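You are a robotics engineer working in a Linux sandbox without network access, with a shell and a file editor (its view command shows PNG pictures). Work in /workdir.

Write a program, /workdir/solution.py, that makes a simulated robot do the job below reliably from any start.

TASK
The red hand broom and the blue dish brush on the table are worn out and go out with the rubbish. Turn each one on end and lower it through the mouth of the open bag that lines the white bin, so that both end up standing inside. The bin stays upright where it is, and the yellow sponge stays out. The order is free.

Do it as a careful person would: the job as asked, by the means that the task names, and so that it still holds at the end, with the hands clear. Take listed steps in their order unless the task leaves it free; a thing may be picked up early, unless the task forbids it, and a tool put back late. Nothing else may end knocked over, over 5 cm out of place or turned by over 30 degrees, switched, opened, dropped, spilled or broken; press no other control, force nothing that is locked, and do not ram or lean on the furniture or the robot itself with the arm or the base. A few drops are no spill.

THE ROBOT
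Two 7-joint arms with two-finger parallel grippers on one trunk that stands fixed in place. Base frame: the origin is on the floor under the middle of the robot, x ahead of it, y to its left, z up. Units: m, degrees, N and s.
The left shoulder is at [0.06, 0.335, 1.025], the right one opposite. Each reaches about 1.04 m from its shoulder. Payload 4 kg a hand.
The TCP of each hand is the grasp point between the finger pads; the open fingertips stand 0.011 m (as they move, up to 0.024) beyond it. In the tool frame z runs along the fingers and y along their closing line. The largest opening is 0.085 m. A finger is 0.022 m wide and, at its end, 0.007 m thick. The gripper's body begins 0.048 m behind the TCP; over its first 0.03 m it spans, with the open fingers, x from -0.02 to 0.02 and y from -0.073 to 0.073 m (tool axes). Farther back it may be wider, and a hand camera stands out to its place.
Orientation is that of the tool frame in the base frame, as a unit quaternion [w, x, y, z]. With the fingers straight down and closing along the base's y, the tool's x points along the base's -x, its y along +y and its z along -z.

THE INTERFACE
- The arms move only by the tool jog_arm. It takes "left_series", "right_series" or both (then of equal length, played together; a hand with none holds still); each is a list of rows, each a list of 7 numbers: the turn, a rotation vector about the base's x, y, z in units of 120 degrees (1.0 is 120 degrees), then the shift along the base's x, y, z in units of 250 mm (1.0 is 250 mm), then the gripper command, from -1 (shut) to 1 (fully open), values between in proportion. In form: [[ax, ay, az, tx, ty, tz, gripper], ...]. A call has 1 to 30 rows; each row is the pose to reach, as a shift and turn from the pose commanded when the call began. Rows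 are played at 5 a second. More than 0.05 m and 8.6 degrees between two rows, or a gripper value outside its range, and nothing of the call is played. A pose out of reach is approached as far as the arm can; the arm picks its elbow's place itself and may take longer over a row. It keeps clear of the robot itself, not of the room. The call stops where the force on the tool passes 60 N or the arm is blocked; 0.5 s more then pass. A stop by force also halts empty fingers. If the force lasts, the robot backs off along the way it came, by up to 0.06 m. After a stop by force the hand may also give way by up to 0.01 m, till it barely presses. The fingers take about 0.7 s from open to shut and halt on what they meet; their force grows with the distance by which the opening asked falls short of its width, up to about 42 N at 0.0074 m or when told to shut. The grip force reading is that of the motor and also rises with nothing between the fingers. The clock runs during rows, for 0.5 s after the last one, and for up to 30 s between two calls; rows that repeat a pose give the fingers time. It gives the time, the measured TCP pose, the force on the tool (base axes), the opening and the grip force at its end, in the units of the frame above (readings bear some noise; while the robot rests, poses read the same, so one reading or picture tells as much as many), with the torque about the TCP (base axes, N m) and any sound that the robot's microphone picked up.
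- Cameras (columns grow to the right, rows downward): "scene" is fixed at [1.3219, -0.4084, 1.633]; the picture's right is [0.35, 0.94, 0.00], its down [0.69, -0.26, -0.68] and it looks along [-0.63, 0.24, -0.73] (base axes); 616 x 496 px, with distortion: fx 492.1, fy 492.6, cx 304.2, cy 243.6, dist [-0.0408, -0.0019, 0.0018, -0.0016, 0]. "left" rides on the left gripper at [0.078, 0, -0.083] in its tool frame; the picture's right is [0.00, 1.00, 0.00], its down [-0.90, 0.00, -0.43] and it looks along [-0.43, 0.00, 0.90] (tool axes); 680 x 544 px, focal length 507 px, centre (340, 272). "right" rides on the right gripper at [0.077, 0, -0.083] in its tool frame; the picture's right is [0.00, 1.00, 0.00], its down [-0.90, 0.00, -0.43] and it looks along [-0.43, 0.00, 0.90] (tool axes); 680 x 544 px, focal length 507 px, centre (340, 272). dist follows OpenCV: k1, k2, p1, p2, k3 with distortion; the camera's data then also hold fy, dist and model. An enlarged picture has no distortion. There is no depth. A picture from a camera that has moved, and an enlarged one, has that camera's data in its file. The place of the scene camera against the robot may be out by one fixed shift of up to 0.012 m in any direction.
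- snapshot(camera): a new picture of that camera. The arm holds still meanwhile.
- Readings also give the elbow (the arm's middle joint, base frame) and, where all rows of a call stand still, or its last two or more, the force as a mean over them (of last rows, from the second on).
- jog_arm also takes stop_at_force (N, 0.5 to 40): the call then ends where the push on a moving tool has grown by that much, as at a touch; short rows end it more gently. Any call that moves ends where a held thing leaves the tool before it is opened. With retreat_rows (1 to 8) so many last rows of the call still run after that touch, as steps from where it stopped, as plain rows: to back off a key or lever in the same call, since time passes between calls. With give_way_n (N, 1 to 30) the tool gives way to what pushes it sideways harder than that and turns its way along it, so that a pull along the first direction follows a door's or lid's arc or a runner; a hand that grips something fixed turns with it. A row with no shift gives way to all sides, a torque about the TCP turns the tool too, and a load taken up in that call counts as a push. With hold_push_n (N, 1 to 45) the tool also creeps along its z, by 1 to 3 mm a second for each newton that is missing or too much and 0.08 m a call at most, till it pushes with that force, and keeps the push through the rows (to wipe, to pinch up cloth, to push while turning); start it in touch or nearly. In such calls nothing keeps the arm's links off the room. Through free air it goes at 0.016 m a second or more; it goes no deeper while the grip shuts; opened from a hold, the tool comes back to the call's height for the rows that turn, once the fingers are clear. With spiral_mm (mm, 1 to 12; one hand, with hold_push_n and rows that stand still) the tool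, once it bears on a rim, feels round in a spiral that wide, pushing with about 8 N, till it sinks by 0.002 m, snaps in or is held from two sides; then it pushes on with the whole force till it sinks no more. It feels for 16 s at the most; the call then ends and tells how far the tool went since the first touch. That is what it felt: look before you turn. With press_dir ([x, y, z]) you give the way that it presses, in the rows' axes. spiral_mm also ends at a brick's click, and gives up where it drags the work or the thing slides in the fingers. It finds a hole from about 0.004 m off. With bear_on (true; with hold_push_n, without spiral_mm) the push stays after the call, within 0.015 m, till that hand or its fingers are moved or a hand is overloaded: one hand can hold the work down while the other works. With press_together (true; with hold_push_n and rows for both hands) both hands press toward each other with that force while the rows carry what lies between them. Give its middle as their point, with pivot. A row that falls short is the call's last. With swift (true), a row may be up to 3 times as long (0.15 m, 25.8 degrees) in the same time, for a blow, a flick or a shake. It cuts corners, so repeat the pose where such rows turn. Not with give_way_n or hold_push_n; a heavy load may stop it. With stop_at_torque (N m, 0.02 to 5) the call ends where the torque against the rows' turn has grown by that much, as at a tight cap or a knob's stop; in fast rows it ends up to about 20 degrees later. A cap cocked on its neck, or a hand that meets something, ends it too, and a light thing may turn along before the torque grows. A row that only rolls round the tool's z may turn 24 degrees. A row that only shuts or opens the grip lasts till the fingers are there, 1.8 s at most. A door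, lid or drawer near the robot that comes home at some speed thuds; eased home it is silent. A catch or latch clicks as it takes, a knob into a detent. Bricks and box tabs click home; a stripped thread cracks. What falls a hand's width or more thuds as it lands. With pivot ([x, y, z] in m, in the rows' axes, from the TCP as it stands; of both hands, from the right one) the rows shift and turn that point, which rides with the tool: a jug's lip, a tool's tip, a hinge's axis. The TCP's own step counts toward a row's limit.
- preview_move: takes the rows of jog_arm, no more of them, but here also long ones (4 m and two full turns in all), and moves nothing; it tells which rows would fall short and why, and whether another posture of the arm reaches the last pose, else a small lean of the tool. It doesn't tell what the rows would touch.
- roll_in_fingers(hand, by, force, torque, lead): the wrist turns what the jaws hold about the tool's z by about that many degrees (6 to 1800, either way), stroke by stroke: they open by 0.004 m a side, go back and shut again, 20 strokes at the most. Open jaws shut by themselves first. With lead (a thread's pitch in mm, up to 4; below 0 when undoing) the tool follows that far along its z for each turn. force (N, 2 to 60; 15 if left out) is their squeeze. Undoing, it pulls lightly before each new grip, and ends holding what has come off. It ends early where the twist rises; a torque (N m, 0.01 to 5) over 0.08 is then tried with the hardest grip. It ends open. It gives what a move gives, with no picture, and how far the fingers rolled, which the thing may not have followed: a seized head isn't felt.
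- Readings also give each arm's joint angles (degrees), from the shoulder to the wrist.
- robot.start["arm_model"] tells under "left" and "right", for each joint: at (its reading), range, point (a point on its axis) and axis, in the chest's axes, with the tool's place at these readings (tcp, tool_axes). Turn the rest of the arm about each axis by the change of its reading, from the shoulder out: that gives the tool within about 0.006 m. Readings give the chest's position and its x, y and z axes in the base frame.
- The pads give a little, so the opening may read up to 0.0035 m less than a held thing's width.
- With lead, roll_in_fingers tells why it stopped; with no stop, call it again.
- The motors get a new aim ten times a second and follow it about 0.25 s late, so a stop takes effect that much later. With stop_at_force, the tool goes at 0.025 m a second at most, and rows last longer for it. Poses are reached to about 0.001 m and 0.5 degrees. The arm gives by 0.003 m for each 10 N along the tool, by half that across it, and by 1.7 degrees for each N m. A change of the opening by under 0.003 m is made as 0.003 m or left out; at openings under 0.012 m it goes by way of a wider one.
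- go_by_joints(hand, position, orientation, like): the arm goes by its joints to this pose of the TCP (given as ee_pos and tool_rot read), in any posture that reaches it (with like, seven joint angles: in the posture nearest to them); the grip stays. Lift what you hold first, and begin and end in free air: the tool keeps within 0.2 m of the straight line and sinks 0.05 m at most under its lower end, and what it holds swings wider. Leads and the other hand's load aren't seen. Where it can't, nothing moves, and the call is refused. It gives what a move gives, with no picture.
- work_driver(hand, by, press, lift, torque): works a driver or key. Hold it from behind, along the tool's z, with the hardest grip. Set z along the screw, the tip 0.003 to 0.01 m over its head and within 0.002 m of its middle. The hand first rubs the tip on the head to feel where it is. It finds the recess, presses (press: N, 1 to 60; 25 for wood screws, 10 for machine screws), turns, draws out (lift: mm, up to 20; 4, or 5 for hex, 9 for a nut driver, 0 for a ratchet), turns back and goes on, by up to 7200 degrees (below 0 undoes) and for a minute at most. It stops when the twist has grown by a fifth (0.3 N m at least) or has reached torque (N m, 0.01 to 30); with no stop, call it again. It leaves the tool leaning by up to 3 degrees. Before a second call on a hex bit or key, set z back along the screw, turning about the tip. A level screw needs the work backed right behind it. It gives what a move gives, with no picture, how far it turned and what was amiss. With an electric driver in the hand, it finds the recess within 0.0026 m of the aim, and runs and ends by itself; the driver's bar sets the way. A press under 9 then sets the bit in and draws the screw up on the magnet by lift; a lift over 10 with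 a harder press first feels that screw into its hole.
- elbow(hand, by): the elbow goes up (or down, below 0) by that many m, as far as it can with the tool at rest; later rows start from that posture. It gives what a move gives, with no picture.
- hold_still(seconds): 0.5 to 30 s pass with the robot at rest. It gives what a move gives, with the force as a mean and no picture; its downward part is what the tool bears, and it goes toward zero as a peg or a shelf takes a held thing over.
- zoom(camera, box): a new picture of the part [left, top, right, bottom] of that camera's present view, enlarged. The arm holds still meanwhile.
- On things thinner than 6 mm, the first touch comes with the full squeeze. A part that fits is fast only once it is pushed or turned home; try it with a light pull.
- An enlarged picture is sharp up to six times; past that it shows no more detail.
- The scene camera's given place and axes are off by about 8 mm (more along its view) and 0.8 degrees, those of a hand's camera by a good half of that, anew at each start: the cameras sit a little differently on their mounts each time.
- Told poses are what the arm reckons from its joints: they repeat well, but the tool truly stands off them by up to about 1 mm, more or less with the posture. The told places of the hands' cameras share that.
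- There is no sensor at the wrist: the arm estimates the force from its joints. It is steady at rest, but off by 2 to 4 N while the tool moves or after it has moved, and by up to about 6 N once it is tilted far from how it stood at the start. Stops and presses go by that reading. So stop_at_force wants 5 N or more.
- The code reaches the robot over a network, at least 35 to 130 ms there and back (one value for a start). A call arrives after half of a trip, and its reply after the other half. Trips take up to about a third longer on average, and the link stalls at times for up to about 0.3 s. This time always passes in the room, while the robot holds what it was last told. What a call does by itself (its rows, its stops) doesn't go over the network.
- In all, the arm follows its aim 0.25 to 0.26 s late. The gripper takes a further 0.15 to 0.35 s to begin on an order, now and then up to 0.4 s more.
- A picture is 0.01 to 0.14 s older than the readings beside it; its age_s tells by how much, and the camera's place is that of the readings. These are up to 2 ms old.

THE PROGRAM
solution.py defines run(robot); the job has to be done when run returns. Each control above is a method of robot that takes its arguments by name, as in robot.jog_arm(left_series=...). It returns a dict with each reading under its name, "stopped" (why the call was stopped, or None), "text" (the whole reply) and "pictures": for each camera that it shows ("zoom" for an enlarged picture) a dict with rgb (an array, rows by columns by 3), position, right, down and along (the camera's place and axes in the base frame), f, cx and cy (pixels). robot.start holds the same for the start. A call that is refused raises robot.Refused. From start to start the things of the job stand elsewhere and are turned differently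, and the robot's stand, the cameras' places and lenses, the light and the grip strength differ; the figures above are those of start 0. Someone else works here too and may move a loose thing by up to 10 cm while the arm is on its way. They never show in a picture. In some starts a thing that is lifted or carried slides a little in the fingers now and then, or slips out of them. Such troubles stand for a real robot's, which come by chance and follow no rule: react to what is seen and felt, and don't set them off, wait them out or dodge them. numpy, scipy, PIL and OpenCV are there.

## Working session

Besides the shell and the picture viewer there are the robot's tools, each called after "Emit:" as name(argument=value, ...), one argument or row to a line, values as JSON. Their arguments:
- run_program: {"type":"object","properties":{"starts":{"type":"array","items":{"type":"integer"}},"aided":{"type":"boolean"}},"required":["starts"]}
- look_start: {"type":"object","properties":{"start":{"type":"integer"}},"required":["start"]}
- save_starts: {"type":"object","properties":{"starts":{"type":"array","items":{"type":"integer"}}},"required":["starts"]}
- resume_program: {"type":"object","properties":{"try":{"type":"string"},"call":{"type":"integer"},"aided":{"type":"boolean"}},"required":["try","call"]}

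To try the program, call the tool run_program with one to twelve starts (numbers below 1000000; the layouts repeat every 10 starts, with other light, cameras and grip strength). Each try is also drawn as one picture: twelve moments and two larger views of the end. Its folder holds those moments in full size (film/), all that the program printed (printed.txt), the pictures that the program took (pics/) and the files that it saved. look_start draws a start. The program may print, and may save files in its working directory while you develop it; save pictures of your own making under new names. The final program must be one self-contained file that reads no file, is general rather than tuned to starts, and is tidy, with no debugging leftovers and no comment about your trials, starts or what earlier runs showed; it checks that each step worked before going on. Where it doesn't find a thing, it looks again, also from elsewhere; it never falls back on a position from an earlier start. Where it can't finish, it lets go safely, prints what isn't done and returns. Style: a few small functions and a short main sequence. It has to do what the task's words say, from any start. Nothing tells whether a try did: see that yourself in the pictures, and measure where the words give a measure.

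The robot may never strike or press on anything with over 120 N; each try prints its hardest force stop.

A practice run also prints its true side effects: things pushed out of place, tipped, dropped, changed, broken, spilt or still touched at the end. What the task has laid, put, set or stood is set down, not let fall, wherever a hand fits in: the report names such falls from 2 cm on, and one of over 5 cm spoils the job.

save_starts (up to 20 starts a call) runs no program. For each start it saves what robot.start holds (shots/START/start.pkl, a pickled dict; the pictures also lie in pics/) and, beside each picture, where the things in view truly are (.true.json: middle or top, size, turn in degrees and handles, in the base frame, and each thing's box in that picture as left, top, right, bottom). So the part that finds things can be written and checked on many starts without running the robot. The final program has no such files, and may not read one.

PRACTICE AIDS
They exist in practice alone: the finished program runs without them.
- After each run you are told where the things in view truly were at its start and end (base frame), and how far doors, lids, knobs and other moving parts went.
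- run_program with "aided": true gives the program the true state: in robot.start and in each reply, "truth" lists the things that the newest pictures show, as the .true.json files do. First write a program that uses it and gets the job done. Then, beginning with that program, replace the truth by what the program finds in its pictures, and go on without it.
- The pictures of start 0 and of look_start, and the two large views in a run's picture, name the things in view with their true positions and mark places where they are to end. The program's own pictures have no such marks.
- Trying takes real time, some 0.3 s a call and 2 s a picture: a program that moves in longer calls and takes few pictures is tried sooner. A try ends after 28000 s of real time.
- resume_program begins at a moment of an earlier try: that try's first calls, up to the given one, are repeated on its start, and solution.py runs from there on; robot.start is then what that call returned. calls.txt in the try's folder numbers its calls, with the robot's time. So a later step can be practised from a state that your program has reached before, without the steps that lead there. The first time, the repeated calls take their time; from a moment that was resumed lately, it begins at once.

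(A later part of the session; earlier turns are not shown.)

```bash
cd /workdir; cat dev/p4_rig.py dev/p5_job.py
```

```text
# ---------------------------------------------------------------- moving

class Rig:
    """The robot with its newest readings."""

    def __init__(self, robot):
        self.robot, self.state = robot, dict(robot.start)
        self.arms = [Arm(hand, robot.start) for hand in HANDS]
        self.command, self.shifts = dict.fromkeys(HANDS, 1.0), {}

    def call(self, control, **arguments):
        try:
            reply = getattr(self.robot, control)(**arguments)
        except self.robot.Refused as refusal:
            raise Trouble(f"{control} was refused: {refusal}") from refusal
        self.state.update(reply)
        return reply

    def picture(self, camera):
        return self.call("snapshot", camera=camera)["pictures"][camera]

    def calibrate(self, arm, start_pose):
        """Learns where the hand's camera sits, from the open fingers before two backgrounds."""
        pictures = self.robot.start["pictures"][arm.hand], self.picture(arm.hand)
        self.shifts[arm] = camera_shift([(View(picture, 0), hand) for picture, hand in zip(pictures, (start_pose, self.tool(arm)))])

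    def look(self):
        shifts = {arm.hand: self.tool(arm)[:3, :3] @ shift for arm, shift in self.shifts.items()}
        return [View(self.picture(camera), error, shifts.get(camera, 0.0)) for camera, error in CAMERAS.items()]

    def tool(self, arm):
        w, x, y, z = self.state[f"{arm.hand}_tool_rot"]
        return pose(self.state[f"{arm.hand}_ee_pos"], Rotation.from_quat([x, y, z, w]).as_matrix())

    def joints(self, arm):
        return np.array(self.state[f"{arm.hand}_joint angles"])

    def holding(self, arm):
        return self.command[arm.hand] < 0 and 0.005 < self.state[f"{arm.hand}_grip_width"] < 0.045 \
            and self.state[f"{arm.hand}_gripper_force"] > 5

    def fingers(self, arm, opening):
        command = 2 * opening / WIDEST - 1
        if command != self.command[arm.hand]:
            self.command[arm.hand] = command
            self.call("jog_arm", **{f"{arm.hand}_series": [[0.0] * 6 + [command]] * 3})

    def glide(self, arm, poses, pace=1.0, **options):
        """Moves through the poses in straight lines; gives the reason if the arm was stopped."""
        poses = list(poses)
        for _ in range(20):
            origin = here = self.tool(arm)
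            rows = []
            while poses and len(rows) < 20:
                distance, angle = apart(here, poses[0])
                steps = max(1, int(np.ceil(max(distance / 0.04, angle / 8) / pace)))
                turn = Rotation.from_matrix(poses[0][:3, :3] @ here[:3, :3].T).as_rotvec() / steps
                here = pose(here[:3, 3] + (poses[0] - here)[:3, 3] / steps, Rotation.from_rotvec(turn).as_matrix() @ here[:3, :3])
                turned = Rotation.from_matrix(here[:3, :3] @ origin[:3, :3].T).as_rotvec(degrees=True)
                rows.append(np.r_[turned / 120, (here - origin)[:3, 3] / 0.25, self.command[arm.hand]].tolist())
                poses = poses[1:] if steps == 1 else poses
            stopped = self.call("jog_arm", **{f"{arm.hand}_series": rows}, **options)["stopped"]
            if stopped:
                return stopped
            distance, angle = apart(self.tool(arm), here)
            if distance > 0.02 or angle > 8:
                return f"fell short by {distance:.3f} m and {angle:.0f} degrees"
            if not poses:
                break
        return None

    def take_posture(self, arm, q):
        """Swings the elbow to where it was planned, if the arm has chosen another place for it and there is a way."""
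        if np.abs(self.joints(arm) - q).max() > 15:
            target = arm.reach(q)[0]
            x, y, z, w = Rotation.from_matrix(target[:3, :3]).as_quat().tolist()
            with suppress(Trouble):
                self.call("go_by_joints", hand=arm.hand, position=target[:3, 3].tolist(), orientation=[w, x, y, z], like=q.tolist())

    def move(self, arm, poses, pace=0.6, **options):
        """A glide that has to get there."""
        stopped = self.glide(arm, poses, pace, **options)
        if stopped:
            raise Trouble(f"the {arm.hand} arm stopped: {stopped}")

    def travel(self, arm, q, room, load=None):
        """Takes the arm through free air to a posture."""
        path = plan_route(arm, self.joints(arm), q, room, load)
        for part in (path[2:13:2], path[14::2]):
            self.move(arm, arm.reach(part)[0], 1.0)
            self.take_posture(arm, part[-1])
        if load is not None and not self.holding(arm):
            raise Trouble(f"the {arm.hand} hand lost its load")


# ---------------------------------------------------------------- the job

STEPS = 24      # the most looks and carries spent on a tool in one go


@contextmanager
def reporting():
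    """Prints a trouble and goes on."""
    try:
        yield
    except Trouble as trouble:
        print(trouble)


class Job:
    """The steps of the job, and what is known of the table."""

    def __init__(self, robot):
        self.rig, self.tools, self.binned = Rig(robot), new_tools(), []
        self.bin_pose, self.sponge = pose([0.85, 0, 0]), np.zeros((0, 4))

    def balls_of(self, tools):
        return np.vstack([np.zeros((0, 4))] + [placed(tool.pose, tool.balls) for tool in tools if tool.pose is not None])

    def room(self, arm, but=None):
        """What is in the way of this arm, apart from one tool."""
        other = next(a for a in self.rig.arms if a is not arm)
        lying = self.balls_of(tool for tool in self.tools if tool is not but and tool not in self.binned)
        return Room(self.bin_pose, np.vstack([other.body(self.rig.joints(other), OPEN)[1][::2], self.sponge, lying]))

    def withdraw(self, arm, aside=0.0):
        q = lookout(arm, aside)
        if apart(self.rig.tool(arm), arm.reach(q)[0])[0] > 0.02:
            self.rig.travel(arm, q, self.room(arm))

    def prepare(self, arm):
        """Lifts the hand over the height of the bin, turns its camera to the table and calibrates it."""
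        start_pose = self.rig.tool(arm)
        back = pose([-0.06, 0, 0.08]) @ start_pose
        self.rig.glide(arm, [back, raised(back, excess(RIM_Z + 0.08 - back[2, 3]))])
        self.withdraw(arm)
        self.rig.calibrate(arm, start_pose)

    def see_table(self, views, tools):
        for tool in tools:
            tool.pose = find_on_table(tool, views, self.bin_pose)
        sponge = find_sponge(views)
        self.sponge = self.sponge if sponge is None else sponge

    def see_bin(self, views):
        """Follows the bin if it no longer stands where it stood."""
        bin_pose, clarity = find_bin(views, self.bin_pose[:2, 3], (0.12, 0.12))
        if clarity > max(CLEAR, 1.7 * cuff_contrast(views, np.array([place_of(self.bin_pose)]))[0]):
            self.bin_pose = bin_pose

    def survey(self, wanted):
        """Finds the bin and the things on the table, from other places too unless the wanted tool plainly lies there."""
        views = []
        for aside in (0.0, 0.13, -0.13):
            for arm in self.rig.arms:
                self.rig.fingers(arm, WIDEST)
                self.withdraw(arm, aside)
            views += self.rig.look()
            bin_pose, clarity = find_bin(views)
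            if clarity < CLEAR:
                continue
            self.bin_pose, wanted.pose = bin_pose, None
            self.see_table(views, [tool for tool in self.tools if tool not in self.binned])
            if wanted.pose is None:
                if self.see_inside(self.rig.arms[int(bin_pose[1, 3] < 0)], wanted):
                    return
            elif aside or wanted.pose[2, 2] > 0.9:
                return
        raise DeadEnd(f"the {wanted.name if clarity >= CLEAR else 'bin'} was not found")

    def pick_up(self, arm, tool, grasp, q):
        """Grasps and lifts the tool; gives its pose in the hand, or None if it lies elsewhere by now."""
        rig, planned = self.rig, tool.pose
        rig.fingers(arm, OPEN)
        rig.travel(arm, q, self.room(arm))
        views = rig.look()
        self.see_bin(views)
        self.see_table(views, [tool])
        if tool.pose is None:
            raise Trouble(f"the {tool.name} is out of sight")
        distance, angle = apart(tool.pose, planned)
        grasp = tool.pose @ np.linalg.inv(planned) @ grasp
        if distance > 0.03 or angle > 10 or self.room(arm, tool).gap(placed(grasp, hand_balls(OPEN))) < 0.008:
            return None
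        held = hold_of(tool, grasp)
        try:
            rig.move(arm, [raised(grasp, 0.04)])
            rig.move(arm, [grasp], stop_at_force=9)
            rig.fingers(arm, 0)
            if apart(np.linalg.inv(self.see_load(arm, tool, held)), np.linalg.inv(held))[0] > 0.025:
                raise Trouble(f"the {tool.name} is not held where it should be")
        except Trouble:
            rig.fingers(arm, OPEN)
            rig.glide(arm, [hover(grasp)], 0.6)
            raise
        rig.glide(arm, [raised(grasp, LIFT)], 0.5)
        return self.see_load(arm, tool, held)

    def see_load(self, arm, tool, held, views=None):
        """Checks the hold, and gives the tool's pose in the hand, where it may have slid or swung."""
        if not self.rig.holding(arm):
            raise Trouble(f"the {tool.name} is not in the hand")
        found = find_in_hand(tool, views or self.rig.look(), self.rig.tool(arm), held)
        return held if found is None else found

    def lay_down(self, arm, tool, held, target, q):
        """Carries the tool to a place on the table; wherever it gets, it lowers it until it rests before letting go."""
        rig = self.rig
        try:
            rig.travel(arm, q, self.room(arm, tool), placed(held, tool.balls))
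            held = self.see_load(arm, tool, held)
            rig.move(arm, [raised(target, TABLE_Z + 0.025 - lowest(placed(target @ held, tool.balls)))], 0.5)
        finally:
            if rig.holding(arm):
                hand = rig.tool(arm)
                rig.glide(arm, [raised(hand, TABLE_Z - 0.002 - lowest(placed(hand @ held, tool.balls)))], stop_at_force=6)
                tool.pose = rig.tool(arm) @ held
                rig.fingers(arm, OPEN)
                rig.glide(arm, [hover(rig.tool(arm))], 0.6)
        self.see_table(rig.look(), [tool])

    def bring_over_mouth(self, arm, tool, held):
        """Turns the tool on end over the bin; gives the way down, planned for the hold and bin as seen from there."""
        rig, contents, near = self.rig, self.balls_of(self.binned), None
        for _ in range(4):
            path, drop, cost = plan_insertion(arm, tool, held, self.bin_pose, contents, near)
            if drop > 0.03 or cost > 0.3:
                break
            distance, angle = apart(rig.tool(arm), arm.reach(path[0])[0])
            if near is not None and distance < 0.03 and angle < 10:
                return arm.reach(path)[0], held
            rig.travel(arm, path[0], self.room(arm, tool), placed(held, tool.balls))
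            views, near = rig.look(), path[-1]
            held = self.see_load(arm, tool, held, views)
            self.see_bin(views)
        raise Trouble(f"the hand cannot follow the {tool.name} into the bin")

    def stand_in_bin(self, arm, tool, held):
        """Lowers the tool until it stands on the bottom, lets go and draws the hand out."""
        rig = self.rig
        for _ in range(2):
            way, held = self.bring_over_mouth(arm, tool, held)
            rig.move(arm, way[:1], 0.5)
            for part, force in ((way[1:5], 8), (way[5:9], 8), (way[9:12], 8), ([*way[12:], raised(way[-1], -0.02)], 6)):
                if rig.glide(arm, part, stop_at_force=force):
                    break
            depth = rig.tool(arm)[2, 3]
            if depth < way[-1][2, 3] + 0.04 or not rig.holding(arm):
                rig.fingers(arm, RELEASE)
            rig.move(arm, [p for p in way[::-1] if p[2, 3] > depth + 0.01] or way[:1], 0.5)
            if not rig.holding(arm):
                if self.see_inside(arm, tool):
                    return
                raise Trouble(f"the {tool.name} does not show in the bin")
        raise Trouble(f"the {tool.name} was held up on its way down")

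    def see_inside(self, arm, tool):
        """Looks into the bin from over its mouth, and tells whether the tool is there."""
        q = over_bin(arm, self.bin_pose)
        if q is not None:
            self.use(arm)
            self.rig.fingers(arm, WIDEST)
            self.rig.travel(arm, q, self.room(arm, tool))
        views = self.rig.look()
        for other in self.binned:
            found = find_in_bin(other, views, self.bin_pose)
            other.pose = other.pose if found is None else found
        tool.pose = find_in_bin(tool, views, self.bin_pose)
        if tool.pose is not None:
            self.binned.append(tool)
        return tool in self.binned

    def takers(self, tool):
        """The arms that can put the tool into the bin, the one on its side of the bin first."""
        held = np.linalg.inv(end_grasps(tool)[0]) @ tool.pose
        costs = {arm: plan_insertion(arm, tool, held, self.bin_pose, self.balls_of(self.binned))[2] for arm in self.rig.arms}
        able = [arm for arm, cost in costs.items() if cost < max(0.075, 1.3 * min(costs.values()))]
        return sorted(able, key=lambda arm: arm.side * (self.bin_pose[1, 3] - tool.pose[1, 3]))

    def use(self, arm):
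        for other in self.rig.arms:
            if other is not arm:
                self.withdraw(other)

    def carry(self, tool, arm, grasp, q, *new_place):
        """Takes the tool to a new place on the table, or else into the bin; it is put back if that fails."""
        self.use(arm)
        held = self.pick_up(arm, tool, grasp, q)
        if held is not None and new_place:
            self.lay_down(arm, tool, held, *new_place)
        elif held is not None:
            try:
                self.stand_in_bin(arm, tool, held)
            finally:
                if self.rig.holding(arm):
                    self.lay_down(arm, tool, held, grasp, q)

    def next_step(self, tool):
        """A plan to take the tool into the bin, else to lay it ready for that, else to get it into the open."""
        arms, ways = self.rig.arms, ways_to_lie(tool)
        takers = self.takers(ways[0])
        for arm in takers:
            plan = plan_end_grasp(arm, tool, self.room(arm, tool))
            if plan:
                return arm, *plan
        ready = [(arm, lying, end_grasps(lying)[0]) for arm, lying in product(takers, ways)]
        in_the_open = [(arm, lying, grasps(lying, tool.holds[0], (90,), (0,))[0]) for arm, lying in product(arms, ways)]
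        for arm, lying, next_grasp in ready + in_the_open:
            room = self.room(arm, tool)
            plan = plan_relaying(sorted(arms, key=lambda a: a is not arm), tool, better_places(arm, lying, next_grasp, room), room)
            if plan:
                return plan
        raise DeadEnd(f"no hand can take the {tool.name} where it lies")

    def throw_out(self, tool):
        """Works on a tool until it is in the bin; after each trouble it is looked for anew."""
        tool.pose = None
        for _ in range(STEPS):
            try:
                if tool.pose is None:
                    self.survey(tool)
                else:
                    self.carry(tool, *self.next_step(tool))
            except Trouble as trouble:
                print(trouble)
                tool.pose = None
                if isinstance(trouble, DeadEnd):
                    return
            if tool in self.binned:
                return

    def finish(self):
        """Draws the hands back and tells what is not done."""
        for arm in self.rig.arms:
            with reporting():
                self.withdraw(arm)
        for tool in self.tools:
            if tool not in self.binned:
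                print(f"Not done: the {tool.name} is not in the bin.")
            elif abs(tool.pose[2, 0]) < np.cos(np.radians(50)):
                print(f"Not done: the {tool.name} lies in the bin and does not stand.")


def run(robot):
    job = Job(robot)
    for arm in job.rig.arms:
        with reporting():
            job.prepare(arm)
    for tool in 2 * job.tools:
        if tool not in job.binned:
            job.throw_out(tool)
    job.finish()
```

```bash
cd /workdir; cat dev/p3_vision.py; cat dev/dbg.py dev/build.sh dev/rels.py
```

```text
# ---------------------------------------------------------------- seeing

CLEAR = 12      # the least contrast at which the bin counts as found


class View:
    """A picture as log tones, freed of distortion; `error` is how far its camera may sit off (m)."""

    def __init__(self, picture, error, shift=0.0):
        lens = np.array([[picture["f"], 0, picture["cx"]], [0, picture.get("fy", picture["f"]), picture["cy"]], [0, 0, 1]])
        rgb = cv2.undistort(np.ascontiguousarray(picture["rgb"]), lens, np.array(picture.get("dist", np.zeros(5)), float))
        self.tones = np.log(cv2.GaussianBlur(rgb.astype(np.float32), (0, 0), 0.9) + 3)
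        self.matrix = lens @ np.array([picture["right"], picture["down"], picture["along"]])
        self.position, self.error = np.array(picture["position"]) + shift, error

    def doubt(self, point):
        """How far off a point may appear (m)."""
        return np.hypot(self.error, 0.008 * np.linalg.norm(point - self.position))

    def sample(self, image, points):
        """What the image holds where the points appear; nan outside it."""
        u, v, depth = np.moveaxis((points[..., :3] - self.position) @ self.matrix.T, -1, 0)
        u, v = (np.rint(w / np.maximum(depth, 1e-3)).astype(int) for w in (u, v))
        seen = (depth > 0.01) & (u >= 0) & (v >= 0) & (u < image.shape[1]) & (v < image.shape[0])
        return np.where(seen, image[v * seen, u * seen], np.nan)

    def rays(self, pixels):
        rays = np.insert(np.asarray(pixels, float), 2, 1, -1) @ np.linalg.inv(self.matrix).T
        return rays / np.linalg.norm(rays, axis=-1, keepdims=True)

    def on_level(self, pixels, height):
        rays = self.rays(pixels)
        return self.position + rays * (height - self.position[2]) / np.minimum(rays[..., 2:], -1e-3)


def camera_shift(sights):
    """How far a hand's camera sits off its told place (tool frame), from views of its open fingertips."""
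    y, tip = 0.0427, 0.0097
    edges = [(np.linspace((0.011, y + 0.002, tip), (0.011, y + 0.0055, tip), 5), (1, 0, 0.7)),
             (np.linspace((0.007, y, tip), (-0.007, y, tip), 6), (0, -1, 0)),
             (np.linspace((-0.011, y, tip - 0.005), (-0.011, y, -0.012), 6), (0, -1, 0)),
             (np.linspace((0.011, y + 0.007, tip - 0.002), (0.011, y + 0.007, tip - 0.006), 3), (0, 1, 0))]
    sides = np.array([np.vstack([(edge + np.multiply(normal, step)) * [1, side, 1] for edge, normal in edges for side in (1, -1)])
                      for step in (1, -1)])
    edge, normal = sides.mean(0), (sides[0] - sides[1]) / 2
    shift = np.zeros(3)
    for step, count in ((0.0014, 15), (0.0005, 5)):
        shifts = shift + step * np.array(list(product(range(-count, count + 1), repeat=3)))
        scores = -(shifts ** 2).sum(-1) / 0.015 ** 2
        for (view, hand), channel in product(sights, (0, 2)):
            outside, inside = (view.sample(view.tones[..., channel], placed(hand, edge + side * 0.8 * step * normal) - (shifts @ hand[:3, :3].T)[:, None])
                               for side in (1, -1))
            scores = scores + np.nansum(np.minimum(np.abs(outside - inside), 0.3), -1)
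        shift = shifts[scores.argmax()]
    return shift


def rim_line(offset):
    """Points round the bin's mouth, that far outside its inner edge, in the bin's frame."""
    half, radius = MOUTH - CORNER, CORNER + offset
    quarter = [(x, half[1] + radius) for x in np.linspace(0.01, half[0], 5)] + [half + 0.707 * radius] \
        + [(half[0] + radius, y) for y in np.linspace(0.01, half[1], 4)]
    return np.insert(np.vstack([np.multiply(quarter, signs) for signs in product((1, -1), repeat=2)]), 2, RIM_Z, 1)


def cuff_contrast(views, places):
    """How well the bag's dark cuff shows if the bin stands at x, y, heading."""
    frames = pose(places * [1, 1, 0], euler("Z", places[:, 2]))
    inner, cuff, outer = (placed(frames, rim_line(CUFF * share)).astype(np.float32) for share in (-0.5, 0.5, 1.5))
    total = 0
    for view in views:
        inside, dark, outside = (view.sample(view.tones[..., 0], line) for line in (inner, cuff, outer))
        near_side = ((inner - cuff) * (cuff - view.position)).sum(-1) > 0
        steps = np.clip([outside - dark, (inside - dark) * near_side], 0, 0.35)
        total = total + np.nansum(steps, (0, -1)) * 0.0045 / view.doubt(cuff.mean((0, 1)))
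    return total


def find_bin(views, middle=(0.83, 0), reach=(0.28, 0.5)):
    """The bin's pose and how clearly it shows."""
    places = np.array(list(product(*(np.arange(m - r, m + r, 0.012) for m, r in zip(middle, reach)), range(0, 180, 10))))
    scores = cuff_contrast(views, places)
    place = places[scores.argmax()]
    for steps in ((0.004, 0.004, 2.5), (0.003, 0.003, 1.2)):
        places = place + np.array(list(product(range(-5, 6), repeat=3))) * steps
        scores = cuff_contrast(views, places)
        place = np.average(places, 0, (scores / max(scores.max(), 1e-9)) ** 12 + 1e-9)
    return pose(place * [1, 1, 0], euler("Z", place[2])), scores.max()


def patches(view, colour):
    """The mask of a colour, and the outlines of its largest patches."""
    r, g, b = np.moveaxis(view.tones, -1, 0)
    green = g - np.maximum(r, b)
    tint = {"blue": b - r - 2 * excess(green), "red": 0.75 * (r - g - 0.7 * excess(g - b)), "green": 1.5 * green}[colour]
    contrast = cv2.morphologyEx(cv2.blur(tint, (3, 3)), cv2.MORPH_TOPHAT, np.ones((101, 101)))
    core = cv2.erode(tint, np.ones((3, 3)))
    sure = (core > max(0.29, 0.6 * core.max())) | ((core > 0) & (contrast > 1.1))
    likely = (tint > max(0.16, 0.4 * core.max())) | ((tint > -0.4) & (contrast > 0.72))
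    _, labels = cv2.connectedComponents(cv2.morphologyEx(np.uint8(likely), cv2.MORPH_CLOSE, np.ones((5, 5))))
    mask = np.uint8(np.isin(labels, labels[sure]) & (labels > 0))
    close_up = cv2.dilate(cv2.distanceTransform(mask, cv2.DIST_L2, 3), np.ones((201, 201))) > 32
    mask = np.where(close_up, cv2.morphologyEx(mask, cv2.MORPH_OPEN, np.ones((17, 17))), mask)
    outlines = sorted(cv2.findContours(mask, cv2.RETR_EXTERNAL, cv2.CHAIN_APPROX_NONE)[0], key=len, reverse=True)
    size = np.array(mask.shape[::-1])
    outlines = [line[((line > 2) & (line < size - 3)).all(-1)] for line in outlines[:5]]
    return mask, [line for line in outlines if len(line) > 24]


def behind_bristles(tool, frames, eye):
    """Which balls of the plastic the bristles hide from an eye."""
    sight = placed(np.linalg.inv(frames), eye) - tool.plastic[:, :3]
    ahead = tool.plastic[:, :3] + 0.018 * sight / np.linalg.norm(sight, axis=-1, keepdims=True)
    return gap_between(np.insert(ahead, 3, 0, -1), tool.bristles) < 0


def sightings(tool, views, wanted=lambda view, line: True):
    """The views that show the tool's colour, each with its mask and the wanted outlines."""
    found = [(view, *patches(view, tool.colour)) for view in views]
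    found = [(view, mask, [line for line in lines if wanted(view, line)]) for view, mask, lines in found]
    return [sighting for sighting in found if sighting[2]]


def through_mouth(view, line, bin_pose):
    return view.position[2] > RIM_Z and np.median(beyond_lining(view.on_level(line, RIM_Z), bin_pose)) < 0.005


def fit_tool(tool, seen, guesses, gap=lambda balls: 0 * balls[..., 0]):
    """The pose in which the tool matches its outlines best, or None if too little of it shows there.

    A guess is a pose, a frame in which it may shift and turn, by about how much (m, degrees), and a handicap.
    `gap` tells the room that balls have, which rules out poses that go through a wall."""
    if not seen or not guesses:
        return None
    seen = [(view, mask, np.vstack(lines)) for view, mask, lines in seen]
    guesses, centres, spread, handicap = map(np.array, zip(*guesses))
    rays = np.array([view.rays(line[np.linspace(0, len(line) - 1, 70).astype(int)]) for view, _, line in seen])
    weights = np.array([[min(0.6, len(line) / 400)] for _, _, line in seen])
    eyes = np.array([view.position for view, _, _ in seen])
    play = [[view.doubt(guesses[0, :3, 3])] for view, _, _ in seen]
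    relative = np.linalg.inv(centres) @ guesses

    def unpack(p):
        step = p[..., :6] * spread
        frames = centres @ pose(step[..., :3], euler("ZYX", step[..., 5], step[..., 4], step[..., 3])) @ relative
        return frames, p[..., 6:].reshape(p.shape[:-1] + (-1, 3)) * play

    def misfit(p, scale):
        frames, shifts = unpack(p)
        turn, balls = frames[..., :3, :3], tool.plastic
        along = rays @ turn[..., None, :, :]
        feet = ((eyes + shifts - frames[..., None, :3, 3]) @ turn)[..., None, :]
        feet = feet - (feet * along).sum(-1, keepdims=True) * along
        squares = (balls[:, :3] ** 2).sum(-1) - 2 * feet[0] @ balls[:, :3].T - (along[0] @ balls[:, :3].T) ** 2
        nearest = balls[(np.sqrt(excess(squares + (feet[0] ** 2).sum(-1, keepdims=True))) - balls[:, 3]).argmin(-1)]
        gaps = np.linalg.norm(np.cross(nearest[..., :3] - feet, along), axis=-1) - nearest[..., 3]
        return joined(weights * gaps / np.hypot(gaps, scale) * np.where(gaps < 0, 0.7, 1), p)

    p = np.zeros((len(guesses), 6 + 3 * len(seen)))
    for scale in (0.025, 0.008, 0.003):
        p, cost = descend(lambda p: misfit(p, scale), p, rounds=9)
    frames, shifts = unpack(p)
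    shown, agreed = [], []
    for (view, mask, _), shift in zip(seen, np.moveaxis(shifts, 1, 0)):
        shown.append(view.sample(mask, placed(frames, tool.plastic)[..., :3] - shift[:, None]))
        agreed.append(np.where(behind_bristles(tool, frames, view.position), 0.8 * (shown[-1] >= 0), shown[-1] > 0))
    score = cost + handicap - 15 * np.max(agreed, 0).mean(-1) + 200 * excess(-0.025 - gap(placed(frames, tool.balls)).min(-1))
    best = score.argmin()
    cover = (np.array(shown)[:, best] > 0).any(0).mean()
    DEBUG.update(cost=cost, score=score, cover=cover, best=best, frames=frames, p=p)
    return frames[best] if cover > 0.3 else None


def lying_guess(frame, handicap):
    return frame, pose(frame[:3, 3], euler("Z", place_of(frame)[2])), (0.03, 0.1, 0.001, 5, 0.5, 40), handicap


def lying_guesses(tool, view, line):
    """The tool along a patch on the table, in each way it can lie, with either of its ends at either end of the patch."""
    for roll in tool.rolls:
        rest = tool.rest(roll)
        x, _, z, _ = placed(rest, tool.plastic).T
        points = view.on_level(line, z.mean())[:, :2]
        middle = points.mean(0)
        direction = np.linalg.svd(points - middle, full_matrices=False)[2][0]
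        for (dx, dy), end in product((direction, -direction), (min, max)):
            spot = pose([*middle, 0], euler("Z", np.degrees(np.arctan2(dy, dx))))
            yield lying_guess(spot @ pose([0.95 * end((points - middle) @ (dx, dy)) - end(x), 0, 0]) @ rest, roll != 0)


def standing_guesses(tool, spot, headings, leans, handicap=0):
    """The tool on end at a spot, where it may swing about its foot."""
    for angles in product(headings, leans, (0, 120, 240)):
        frame = spot @ pose(turn=euler("ZYX", *angles))
        frame = raised(frame, BOTTOM_Z - lowest(placed(frame, tool.balls)))
        foot = min(placed(frame, tool.balls), key=lambda ball: ball[2])
        yield frame, pose(foot[:3]), (0.07, 0.07, 0.004, 25, 25, 90), handicap


def find_on_table(tool, views, bin_pose):
    """Where the tool lies on the table or leans on the bin, or None; where it was last seen is the likeliest place."""
    seen = sightings(tool, views, lambda view, line: not through_mouth(view, line, bin_pose))
    guesses = [] if tool.pose is None else [lying_guess(tool.pose, 4 * tool.propped() - 3)]
    for view, line in [(view, line) for view, _, lines in seen for line in lines[:2]]:
        low, high = (view.on_level(line, TABLE_Z + height).mean(0) for height in (0.02, 0.12))
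        if on_table(low):
            guesses += lying_guesses(tool, view, line)
        if beyond_lining(high, bin_pose) < 0.15:
            dx, dy, _ = bin_pose[:3, 3] - high
            guesses += standing_guesses(tool, pose(high), [np.degrees(np.arctan2(dy, dx))], (110, -70), 4)
    found = fit_tool(tool, seen, guesses, lambda balls: gap_to_bin(balls, bin_pose))
    return found if found is not None and on_table(found[:3, 3]) else None


def find_in_hand(tool, views, hand, held):
    """The tool's pose in the frame of the hand, where the pads may have rolled it or let it slide or swing; or None."""
    pivot = pose(min(tool.plastic[:, :3], key=lambda point: np.linalg.norm(placed(held, point))) * [1, 0, 1])
    squaring = (np.degrees(np.arctan2(held[1, 2], held[1, 1])) + np.arange(0, 360, 90)) % 360 - 180
    guesses = [(hand @ pose(turn=euler("Y", swing)) @ held @ pivot @ pose(turn=euler("X", roll)) @ np.linalg.inv(pivot),
                hand, (0.008, 0.001, 0.008, 4, 15, 4), abs(swing) / 7 + (roll / 60) ** 2)
               for swing, roll in product((0, -20, 20, -45, 45), (0, *squaring))]
    found = fit_tool(tool, sightings(tool, views), guesses)
    return None if found is None else np.linalg.inv(hand) @ found


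def find_in_bin(tool, views, bin_pose):
    """Where the tool stands or lies in the bin, or None."""
    seen = sightings(tool, views, lambda view, line: through_mouth(view, line, bin_pose))
    guesses = list(standing_guesses(tool, bin_pose, range(0, 360, 90), (105, 150, -75)))
    found = fit_tool(tool, seen, guesses, lambda balls: gap_to_bin(balls, bin_pose, "inside"))
    return found if found is not None and beyond_lining(placed(found, tool.balls), bin_pose).max() < 0.025 else None


def find_sponge(views):
    """Balls round the sponge's green top, or None."""
    for view in sorted(views, key=lambda v: v.error):
        for line in patches(view, "green")[1][:1]:
            points = view.on_level(line[::len(line) // 10], TABLE_Z + 0.03)
            middle = points.mean(0)
            if on_table(middle) and 0.06 < np.ptp(points, axis=0).max() < 0.15:
                return np.insert(middle + 0.8 * (points - middle) - 0.014 * UP, 3, 0.018, 1)
    return None


# ======== debug tail
import pickle, time, traceback
np.set_printoptions(precision=3, suppress=True, linewidth=200)
DEBUG = {}; TRUTH = {}; G = {'n': 0, 'rig': None, 'k': 0}
NAME = {'dish brush': 'dish brush', 'hand broom': 'hand brush'}
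LOG = open('log.txt', 'w'); NOTES = []; _print = print
def log(*a):
    _print('[%3d %5.1f]' % (G['n'], G['rig'].state['time_s']), *a, file=LOG, flush=True)
def print(*a): log('PRINT', *a); NOTES.append('%d:%s' % (G['n'], ' '.join(map(str, a))[:70]))
_call = Rig.call
def call(self, control, **kw):
    G['rig'] = self; rep = _call(self, control, **kw); G['n'] += 1
    for t in rep.get('truth', []):
        if 'centre' in t:
            old = TRUTH.get(t['name'])
            if old and t['name'] in ('rubbish bin', 'sponge') and np.abs(np.subtract(old['centre'], t['centre'])).max() > 0.0015: print('!! MOVED', t['name'], old['centre'], t['centre'], t['yaw'], t['tilt'])
            TRUTH[t['name']] = dict(t, at=G['n'])
    if rep.get('stopped'): log('stopped:', control, rep['stopped'][:90], [(rep.get(h + '_ee_pos'), rep.get(h + '_wrist_force')) for h in HANDS if h + '_series' in kw])
    if 'sound' in rep.get('text', '').lower(): log('SOUND', [l for l in rep['text'].split('\n') if 'sound' in l.lower()])
    return rep
Rig.call = call
_View = View.__init__
def vinit(self, *a): _View(self, *a); self.raw = a
View.__init__ = vinit
def d3(P): return '%s yaw %4.0f tilt %3.0f lean %2.0f' % (P[:3, 3], place_of(P)[2], np.degrees(np.arccos(np.clip(P[2, 2], -1, 1))), np.degrees(np.arccos(abs(P[2, 0]))))
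def versus(tool, P):
    t = TRUTH.get(NAME[tool.name]); fresh = t and t['at'] > G['n'] - 3
    if P is None: return 'NONE cover %.2f' % DEBUG.get('cover', -1) + (' truth %s' % t['centre'] if fresh else '')
    other = [c for c, F in zip(DEBUG['score'], DEBUG['frames']) if apart(F, P)[1] > 30] or [99]
    s = d3(P) + ' cost %.0f cov %.2f marg %.1f' % (DEBUG['cost'][DEBUG['best']], DEBUG['cover'], min(other) - DEBUG['score'].min())
    if fresh:
        e = (1000 * (P[:3, 3] - t['centre'])).round().astype(int)
        s += ' | err %s true yaw %.0f tilt %.0f%s' % (e, t['yaw'], t['tilt'], ' !!ERR' if np.abs(e).max() > 15 else '')
    return s
def keep(kind, tool, views, *args):
    G['k'] += 1; t = TRUTH.get(NAME[tool.name])
    if G.get('aided'): pickle.dump((kind, tool.name, [v.raw for v in views], args, t if t and t['at'] > G['n'] - 3 else None), open('fit_%02d_%s.pkl' % (G['k'], kind), 'wb'))
_t, _h, _b, _fb, _pi, _pt, _pe = find_on_table, find_in_hand, find_in_bin, find_bin, plan_insertion, plan_relaying, plan_end_grasp
def find_on_table(tool, views, *a):
    P = _t(tool, views, *a); keep('table', tool, views, *a); log(G['k'], 'table', tool.name, versus(tool, P)); return P
def find_in_hand(tool, views, hand, held):
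    H = _h(tool, views, hand, held); keep('hand', tool, views, hand, held); r = G['rig'].state
    al = lambda H: 'alpha %.0f tcp %s' % (np.degrees(np.arctan2(H[0, 0], H[2, 0])), (1000 * np.linalg.inv(H)[:3, 3]).round())
    log(G['k'], 'hand', al(held), '->', 'None' if H is None else al(H), 'w', [(r[h + '_grip_width'], r[h + '_gripper_force']) for h in HANDS if G['rig'].command[h] < -0.9], versus(tool, None if H is None else hand @ H)); return H
def find_in_bin(tool, views, *a):
    P = _b(tool, views, *a); keep('bin', tool, views, *a); log(G['k'], 'inbin', tool.name, versus(tool, P)); return P
def find_bin(views, *a):
    B, c = _fb(views, *a); t = TRUTH.get('rubbish bin')
    log('bin', len(views), np.array(place_of(B)), 'clarity %.0f' % c, '' if not t else 'err %s %.1f' % ((1000 * (B[:2, 3] - t['centre'][:2])).round(), (place_of(B)[2] - t['yaw'] + 90) % 180 - 90)); return B, c
def plan_insertion(arm, tool, held, B, contents, *a):
    path, drop, cost = _pi(arm, tool, held, B, contents, *a); F, body = arm.body(path, RELEASE); load = placed(F @ held, tool.balls)
    log('insertion', arm.hand, 'drop %.3f cost %.3f gaps %.3f %.3f cont %.3f' % (drop, cost, gap_to_bin(body, B, 'wall').min(), gap_to_bin(load, B, 'wall').min(), gap_between(np.concatenate([body, load], -2), contents).min()), 'q', path[-1].round().astype(int), 'corner', DEBUG['corner'], 'foot', placed(F[-1] @ held, (0.13, 0, 0.01))[0, :2], 'z %.3f' % F[-1][2, 3], 'tilt %.0f' % np.degrees(np.arccos((F[-1] @ held)[2, 2]))); return path, drop, cost
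def plan_relaying(*a):
    r = _pt(*a); log('relaying', len(a[2]), r and (r[0].hand, r[1][:3, 3], r[3][:3, 3])); return r
_fingers = Rig.fingers
def fingers(self, arm, opening):
    def tr():
        if G['aided']: self.call('snapshot', camera='scene'); self.call('snapshot', camera=arm.hand); return {k[:4]: (t['centre'], t['yaw'], t['tilt'], t.get('handles')) for k, t in TRUTH.items() if 'brush' in k and t['at'] > G['n'] - 2 and t['centre'][2] > 0.792}
    if opening == RELEASE and G.get('verbose'): log('release at', self.tool(arm)[:3, 3], 'F', self.state[arm.hand + '_wrist_force'], tr())
    _fingers(self, arm, opening)
    if opening == RELEASE and G.get('verbose'): log('released', tr())
Rig.fingers = fingers
_run = run
def run(robot):
    G['aided'] = 'truth' in robot.start
    for t in robot.start.get('truth', []):
        if 'centre' in t: TRUTH[t['name']] = dict(t, at=0)
    G['verbose'] = True
    try: _run(robot)
    finally: _print(' | '.join(NOTES))
    log('END', {k: (t['centre'], t['tilt'], t.get('handles')) for k, t in TRUTH.items() if 'brush' in k}, 'cpu %.0f' % time.process_time())
#!/bin/bash
cd /workdir/dev
if [ "$1" = final ]; then cat p1_model.py p2_plan.py p3_vision.py p4_rig.py p5_job.py | grep -v 'DEBUG' > ../solution.py
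else cat p1_model.py p2_plan.py p3_vision.py p4_rig.py p5_job.py dbg.py $@ > ../solution.py; fi
python3 -m py_compile ../solution.py && wc -l ../solution.py
import glob,re,sys,numpy as np
for f in sorted(glob.glob('/workdir/runs/'+sys.argv[1]+'/log.txt')):
    L=open(f).read().split('\n')
    for i,l in enumerate(L):
        if 'release at' not in l or '{' not in l: continue
        try:
            a=eval(l[l.index('{'):]); b=eval(L[i+1][L[i+1].index('{'):]); n=[x for x in L[:i] if ' table ' in x][-1]; k='dish' if 'dish' in n else 'hand'
            B=[x for x in L[:i] if '] bin ' in x][0]; bx,by,yaw=map(float,re.search(r'\[([^\]]*)\] clar',B).group(1).split()); e=re.search(r'err \[([^\]]*)\]',B)
            if e: ex,ey=map(float,e.group(1).split()); bx-=ex/1000; by-=ey/1000
            end=eval(re.search(r'END (\{.*\})',[x for x in L if 'END' in x][0]).group(1)); z=[v for kk,v in end.items() if kk.startswith(k)][0]
            c,s=np.cos(np.radians(yaw)),np.sin(np.radians(yaw)); R=np.array([[c,s],[-s,c]])
            def st(c,h):
                c,h=np.array(c),np.array(h[0]); ax=h-c+0; ax/=np.linalg.norm(ax); foot=c-ax*.11
                return 'c%s top%s ln %2.0f'%((1000*R@(c[:2]-(bx,by))).round().astype(int),(1000*R@(h[:2]-(bx,by))).round().astype(int),np.degrees(np.arccos(ax[2])))
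            if k==sys.argv[2]: print(f[14:-8].replace('start',''),st(a[k][0],a[k][3]),'y%.0f t%.0f'%a[k][1:3],'>',st(b[k][0],b[k][3]),'y%.0f t%.0f'%b[k][1:3],'>',st(z[0],z[2]),'z %.3f'%z[0][2])
        except Exception as e: pass
```

```bash
cd /workdir; ls runs | tail -12; cd runs/037_start13; grep -n -i -E "stop|force|blocked" calls.txt | head -20; sed -n 140,200p calls.txt | cut -c1-170
```

```text
035_start0
036_start0
036_start13
036_start8
037_start0
037_start1
037_start13
037_start17
037_start2
037_start7
037_start8
037_start9
140 248.1 s jog_arm
141 248.1 s snapshot
142 248.2 s snapshot
143 248.3 s snapshot
144 250.0 s jog_arm
145 250.1 s snapshot
146 250.1 s snapshot
147 250.2 s snapshot
148 261.3 s jog_arm
149 262.0 s jog_arm
150 264.6 s jog_arm
151 266.5 s jog_arm
152 269.5 s jog_arm
153 271.0 s go_by_joints
154 272.7 s jog_arm
155 274.5 s go_by_joints
156 274.6 s snapshot
157 274.7 s snapshot
158 274.7 s snapshot
159 281.3 s jog_arm
160 286.0 s jog_arm
161 289.4 s jog_arm
162 291.4 s jog_arm
163 295.4 s jog_arm
164 298.0 s jog_arm
165 298.1 s snapshot
166 298.1 s snapshot
167 298.2 s snapshot
168 304.4 s jog_arm
169 308.6 s jog_arm
170 311.8 s jog_arm
171 313.4 s jog_arm
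172 317.3 s jog_arm
173 319.9 s jog_arm
174 320.0 s snapshot
175 320.1 s snapshot
176 320.1 s snapshot
177 326.1 s jog_arm
178 330.5 s jog_arm
179 333.8 s jog_arm
180 335.4 s jog_arm
181 339.2 s jog_arm
182 341.7 s jog_arm
183 341.8 s snapshot
184 341.9 s snapshot
185 341.9 s snapshot
186 347.2 s jog_arm
187 349.0 s jog_arm
188 352.1 s jog_arm
189 354.0 s jog_arm
190 354.1 s snapshot
191 354.1 s snapshot
192 354.2 s snapshot
193 364.7 s jog_arm
194 366.5 s jog_arm
195 368.2 s jog_arm
196 372.1 s jog_arm
197 375.6 s jog_arm
198 377.1 s jog_arm
199 380.9 s jog_arm
200 383.4 s jog_arm
```

```bash
cd /workdir/runs/037_start13; awk '{print substr($0,1,260)}' log.txt | sed -n '/^\[13[0-9]/,/^\[215/p' | head -80
```

```text
[130 226.5] bin 3 [ 0.714  0.137 -0.577] clarity 22 err [-1. -6.] -0.6
[130 226.5] 22 table hand broom [0.745 0.44  0.789] yaw  -30 tilt   0 lean 90 cost 5 cov 1.00 marg 13.5 | err [ 4 -3  0] true yaw -30 tilt 0
[130 226.5] insertion left drop 0.001 cost 0.058 gaps 0.013 0.011 cont 0.019 q [-16  41 -45  83  17  26  14] corner [0.823 0.061] foot [0.688 0.117] z 1.006 tilt 79
[130 226.5] insertion right drop 0.002 cost 0.063 gaps 0.012 0.010 cont 0.020 q [ 31  48 -10  56   1  34   6] corner [0.825 0.211] foot [0.677 0.155] z 1.007 tilt 79
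[137 241.6] bin 3 [0.709 0.134 1.539] clarity 6 err [-6. -9.] 1.5
[137 241.6] 23 table hand broom [0.739 0.445 0.789] yaw  -30 tilt   0 lean 90 cost 5 cov 1.00 marg 17.5 | err [-2  2  0] true yaw -30 tilt 0
[143 248.1] 24 hand alpha -54 tcp [-106.   -0.   20.] -> alpha -51 tcp [-106.    0.   21.] w [(0.0215, 35.5)] [0.737 0.445 0.783] yaw  -30 tilt   3 lean 87 cost 8 cov 1.00 marg 10.1 | err [-4  2 -6] true yaw -30 tilt 0
[147 250.0] 25 hand alpha -54 tcp [-106.   -0.   20.] -> alpha -50 tcp [-105.   -0.   21.] w [(0.0215, 35.6)] [0.736 0.445 0.84 ] yaw  -30 tilt   5 lean 85 cost 6 cov 1.00 marg 10.2 | err [-4  2 -8] true yaw -31 tilt 1
[147 250.0] insertion left drop 0.001 cost 0.045 gaps 0.012 0.008 cont 0.029 q [  1  65 -28  20 -12 109 104] corner [0.603 0.063] foot [0.667 0.132] z 1.006 tilt 78
[150 264.6] stopped: jog_arm stopped in row 9 (left hand): the held thing left the tool; the commanded pose is now the  [([0.7803, 0.3957, 1.1942], [-2.5, -0.7, 0.4])]
[150 264.6] PRINT the left arm stopped: stopped in row 9 (left hand): the held thing left the tool; the commanded pose is now the measured one
[158 274.5] bin 3 [ 0.714  0.137 -0.678] clarity 22 err [-1. -6.] -0.7
[158 274.5] 26 table hand broom [0.81  0.412 0.789] yaw -179 tilt   0 lean 90 cost 11 cov 0.76 marg 0.0 | err [  22   17 -101] true yaw 138 tilt 82 !!ERR
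[158 274.5] insertion left drop 0.001 cost 0.058 gaps 0.013 0.011 cont 0.019 q [-15  41 -43  83  13  25  17] corner [0.823 0.061] foot [0.688 0.117] z 1.006 tilt 79
[158 274.5] insertion right drop 0.001 cost 0.063 gaps 0.012 0.012 cont 0.019 q [33 48 -6 56 -1 34  3] corner [0.825 0.211] foot [0.677 0.158] z 1.006 tilt 79
[158 274.5] relaying 383 ('left', array([0.854, 0.413, 0.815]), array([0.638, 0.468, 0.815]))
[161 289.4] stopped: jog_arm stopped in row 12 (left hand): the force on the tool passed its limit at 62 N (the reading [([0.8267, 0.42, 0.9989], [0.1, -0.2, 2.6])]
[161 289.4] PRINT the left arm stopped: stopped in row 12 (left hand): the force on the tool passed its limit at 62 N (the readings are from after the stop); the commanded pose is now the measured one
[167 298.0] bin 3 [ 0.715  0.137 -0.618] clarity 22 err [-0. -6.] -0.6
[167 298.0] 27 table hand broom [0.815 0.41  0.789] yaw -178 tilt   0 lean 90 cost 10 cov 0.75 marg 0.7 | err [  26   14 -101] true yaw 139 tilt 82 !!ERR
[167 298.0] insertion left drop 0.001 cost 0.058 gaps 0.013 0.011 cont 0.019 q [-15  41 -43  83  13  25  16] corner [0.824 0.061] foot [0.689 0.116] z 1.006 tilt 79
[167 298.0] insertion right drop 0.001 cost 0.064 gaps 0.012 0.012 cont 0.019 q [32 48 -7 56 -1 34  3] corner [0.825 0.211] foot [0.677 0.157] z 1.006 tilt 79
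[167 298.0] relaying 382 ('left', array([0.858, 0.412, 0.815]), array([0.638, 0.468, 0.815]))
[170 311.8] stopped: jog_arm stopped in row 12 (left hand): the force on the tool passed its limit at 63 N (the reading [([0.8295, 0.4161, 1.0002], [-0.7, 0.9, 1.7])]
[170 311.8] PRINT the left arm stopped: stopped in row 12 (left hand): the force on the tool passed its limit at 63 N (the readings are from after the stop); the commanded pose is now the measured one
[176 319.9] bin 3 [ 0.714  0.137 -0.629] clarity 22 err [-1. -6.] -0.6
[176 319.9] 28 table hand broom [0.817 0.41  0.789] yaw -177 tilt   0 lean 90 cost 10 cov 0.74 marg 0.8 | err [  28   14 -101] true yaw 138 tilt 82 !!ERR
[176 319.9] insertion left drop 0.001 cost 0.058 gaps 0.013 0.011 cont 0.019 q [-15  41 -43  83  13  25  17] corner [0.823 0.061] foot [0.688 0.117] z 1.006 tilt 79
[176 319.9] insertion right drop 0.001 cost 0.063 gaps 0.012 0.012 cont 0.019 q [32 48 -7 56 -1 34  3] corner [0.825 0.211] foot [0.677 0.157] z 1.006 tilt 79
[176 319.9] relaying 383 ('left', array([0.861, 0.413, 0.815]), array([0.638, 0.468, 0.815]))
[179 333.8] stopped: jog_arm stopped in row 12 (left hand): the force on the tool passed its limit at 62 N (the reading [([0.8315, 0.4173, 1.0001], [-0.3, 0.6, 2.9])]
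[179 333.8] PRINT the left arm stopped: stopped in row 12 (left hand): the force on the tool passed its limit at 62 N (the readings are from after the stop); the commanded pose is now the measured one
[185 341.7] bin 3 [ 0.714  0.137 -0.667] clarity 22 err [-1. -6.] -0.7
[185 341.7] 29 table hand broom [0.852 0.412 0.781] yaw -176 tilt 177 lean 87 cost 12 cov 0.78 marg 0.1 | err [  63   16 -109] true yaw 138 tilt 82 !!ERR
[192 354.0] bin 6 [ 0.713  0.136 -0.644] clarity 33 err [-2. -7.] -0.6
[192 354.0] 30 table hand broom [0.811 0.401 0.789] yaw  164 tilt   0 lean 90 cost 29 cov 0.88 marg 7.0 | err [  22    5 -101] true yaw 138 tilt 82 !!ERR
[192 354.0] insertion left drop 0.001 cost 0.057 gaps 0.014 0.011 cont 0.019 q [-15  40 -42  83  12  25  17] corner [0.822 0.06 ] foot [0.689 0.116] z 1.006 tilt 80
[192 354.0] insertion right drop 0.001 cost 0.064 gaps 0.014 0.011 cont 0.020 q [31 48 -9 56  0 35  5] corner [0.824 0.21 ] foot [0.676 0.154] z 1.006 tilt 78
[192 354.0] relaying 382 ('left', array([0.853, 0.389, 0.815]), array([0.638, 0.468, 0.815]))
[197 375.6] stopped: jog_arm stopped in row 12 (left hand): the arm was blocked (hand on something outside); the comman [([0.8264, 0.4012, 0.9952], [-1.0, -0.8, 4.0])]
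[197 375.6] PRINT the left arm stopped: stopped in row 12 (left hand): the arm was blocked (hand on something outside); the commanded pose is now the measured one
[203 383.4] bin 3 [ 0.714  0.137 -0.513] clarity 22 err [-1. -6.] -0.5
[203 383.4] 31 table hand broom [0.641 0.517 0.781] yaw  -44 tilt 177 lean 87 cost 9 cov 0.64 marg 1.2 | err [-6  4  1] true yaw -39 tilt 177
[210 395.8] bin 6 [ 0.713  0.136 -0.605] clarity 33 err [-2. -7.] -0.6
[210 395.8] 32 table hand broom [0.653 0.512 0.781] yaw  -40 tilt 177 lean 87 cost 12 cov 0.53 marg 4.4 | err [ 6 -1  1] true yaw -39 tilt 177
[210 395.8] insertion left drop 0.000 cost 0.050 gaps 0.014 0.026 cont 0.023 q [ -7  40 -30  75  -3  33  29] corner [0.822 0.06 ] foot [0.697 0.11 ] z 1.000 tilt 98
[210 395.8] insertion right drop 0.000 cost 0.052 gaps 0.016 0.029 cont 0.023 q [36 51  1 48 -8 42  5] corner [0.824 0.21 ] foot [0.69  0.159] z 1.000 tilt 99
[220 421.9] bin 3 [0.709 0.134 1.602] clarity 7 err [-6. -9.] 1.6
[220 421.9] 33 table hand broom [0.649 0.516 0.781] yaw  -38 tilt 177 lean 87 cost 6 cov 0.67 marg 7.7 | err [2 3 1] true yaw -39 tilt 177
[226 428.1] 34 hand alpha -48 tcp [-107.    0.   11.] -> alpha -47 tcp [-103.   -0.   12.] w [(0.022, 35.6)] [0.647 0.519 0.781] yaw  -37 tilt 176 lean 86 cost 5 cov 0.78 marg 4.8 | err [-3  2  1] true yaw -38 tilt 177
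[227 429.7] stopped: jog_arm stopped in row 3 (left hand): the held thing left the tool; the commanded pose is now the  [([0.564, 0.5806, 0.8347], [-0.4, 1.4, -0.7])]
[227 429.7] PRINT the hand broom is not in the hand
[235 441.6] bin 3 [ 0.714  0.137 -0.585] clarity 22 err [-1. -6.] -0.6
[235 441.6] 35 table hand broom [0.642 0.518 0.781] yaw  -42 tilt 177 lean 87 cost 9 cov 0.60 marg 1.2 | err [-5  4  1] true yaw -37 tilt 177
[242 453.9] bin 6 [ 0.713  0.136 -0.657] clarity 33 err [-2. -7.] -0.7
[242 453.9] 36 table hand broom [0.651 0.518 0.781] yaw  -37 tilt 177 lean 87 cost 13 cov 0.58 marg 4.8 | err [4 4 1] true yaw -37 tilt 177
[242 453.9] insertion left drop 0.000 cost 0.050 gaps 0.014 0.025 cont 0.023 q [ -7  41 -30  75  -3  34  29] corner [0.822 0.06 ] foot [0.697 0.11 ] z 1.000 tilt 98
[242 453.9] insertion right drop 0.000 cost 0.052 gaps 0.016 0.030 cont 0.023 q [ 36  51   3  48 -10  42   6] corner [0.824 0.21 ] foot [0.69  0.159] z 1.000 tilt 99
[252 479.2] bin 3 [0.709 0.134 1.484] clarity 6 err [-6. -9.] 1.5
[252 479.2] 37 table hand broom [0.647 0.517 0.781] yaw  -36 tilt 177 lean 87 cost 5 cov 0.66 marg 8.1 | err [0 3 1] true yaw -37 tilt 177
[258 485.4] 38 hand alpha -48 tcp [-107.    0.   11.] -> alpha -46 tcp [-104.    0.   13.] w [(0.022, 35.6)] [0.645 0.518 0.78 ] yaw  -36 tilt 175 lean 85 cost 6 cov 0.86 marg 3.8 | err [-3  3  0] true yaw -37 tilt 177
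[262 487.4] 39 hand alpha -48 tcp [-107.    0.   11.] -> alpha -46 tcp [-104.    0.   14.] w [(0.022, 35.5)] [0.645 0.519 0.84 ] yaw  -36 tilt 175 lean 85 cost 6 cov 0.92 marg 3.6 | err [-3  3  1] true yaw -36 tilt 177
[262 487.4] insertion left drop 0.000 cost 0.051 gaps 0.014 0.028 cont 0.023 q [ -2  40 -22  73 -11  37  36] corner [0.822 0.06 ] foot [0.696 0.113] z 0.997 tilt 98
[267 501.7] 40 hand alpha -46 tcp [-104.    0.   14.] -> alpha -35 tcp [-106.    0.   13.] w [(0.022, 35.7)] [0.684 0.139 1.295] yaw  -19 tilt  65 lean 26 cost 7 cov 0.99 marg 6.3 | err [ 3 -1 13] true yaw -19 tilt 69
[267 501.7] bin 3 [ 0.745  0.173 93.307] clarity 13 err [30. 30.] -86.7
[267 501.7] insertion left drop 0.000 cost 0.039 gaps 0.015 0.028 cont 0.024 q [  7  62 -18  20 -10 108 107] corner [0.602 0.062] foot [0.672 0.128] z 0.999 tilt 98
[272 511.6] 41 hand alpha -35 tcp [-106.    0.   13.] -> alpha -40 tcp [-109.    0.   14.] w [(0.022, 36.0)] [0.628 0.168 1.282] yaw    1 tilt  91 lean 23 cost 7 cov 0.98 marg 6.1 | err [-3  2 11] true yaw 1 tilt 90
[272 511.6] bin 3 [0.713 0.137 1.739] clarity 17 err [-2. -6.] 1.7
[272 511.6] insertion left drop 0.000 cost 0.039 gaps 0.015 0.029 cont 0.024 q [  5  63 -21  20 -12 108 106] corner [0.602 0.062] foot [0.672 0.129] z 1.002 tilt 98
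[277 533.5] stopped: jog_arm stopped in row 3 (left hand): the force on the tool changed by as much as was asked; the c [([0.6493, 0.1001, 1.0133], [-0.3, 0.6, 2.0])]
[279 533.5] release at [0.649 0.1   1.013] F [-0.3, 0.6, 2.0] {'hand': ([0.666, 0.123, 0.898], 53.0, 97, [[0.646, 0.095, 0.979]]), 'dish': ([0.781, 0.174, 0.87], -129.0, 68, [[0.806, 0.199, 0.925]])}
[282 535.4] released {'hand': ([0.661, 0.113, 0.898], 55.0, 101, [[0.637, 0.08, 0.976]]), 'dish': ([0.78, 0.174, 0.87], -129.0, 68, [[0.806, 0.199, 0.925]])}
[290 548.4] 42 inbin dish brush [0.784 0.173 0.871] yaw -130 tilt  69 lean 26 cost 3 cov 0.95 marg 0.6 | err [ 4 -1  1] true yaw -129 tilt 68
[290 548.4] 43 inbin hand broom [0.662 0.113 0.9  ] yaw   52 tilt 102 lean 12 cost 4 cov 0.61 marg 4.0 | err [1 0 2] true yaw 55 tilt 101
[292 553.6] END {'hand brush': ([0.661, 0.113, 0.898], 101, [[0.637, 0.08, 0.976]]), 'dish brush': ([0.78, 0.174, 0.87], 68, [[0.806, 0.199, 0.925]])} cpu 169
```

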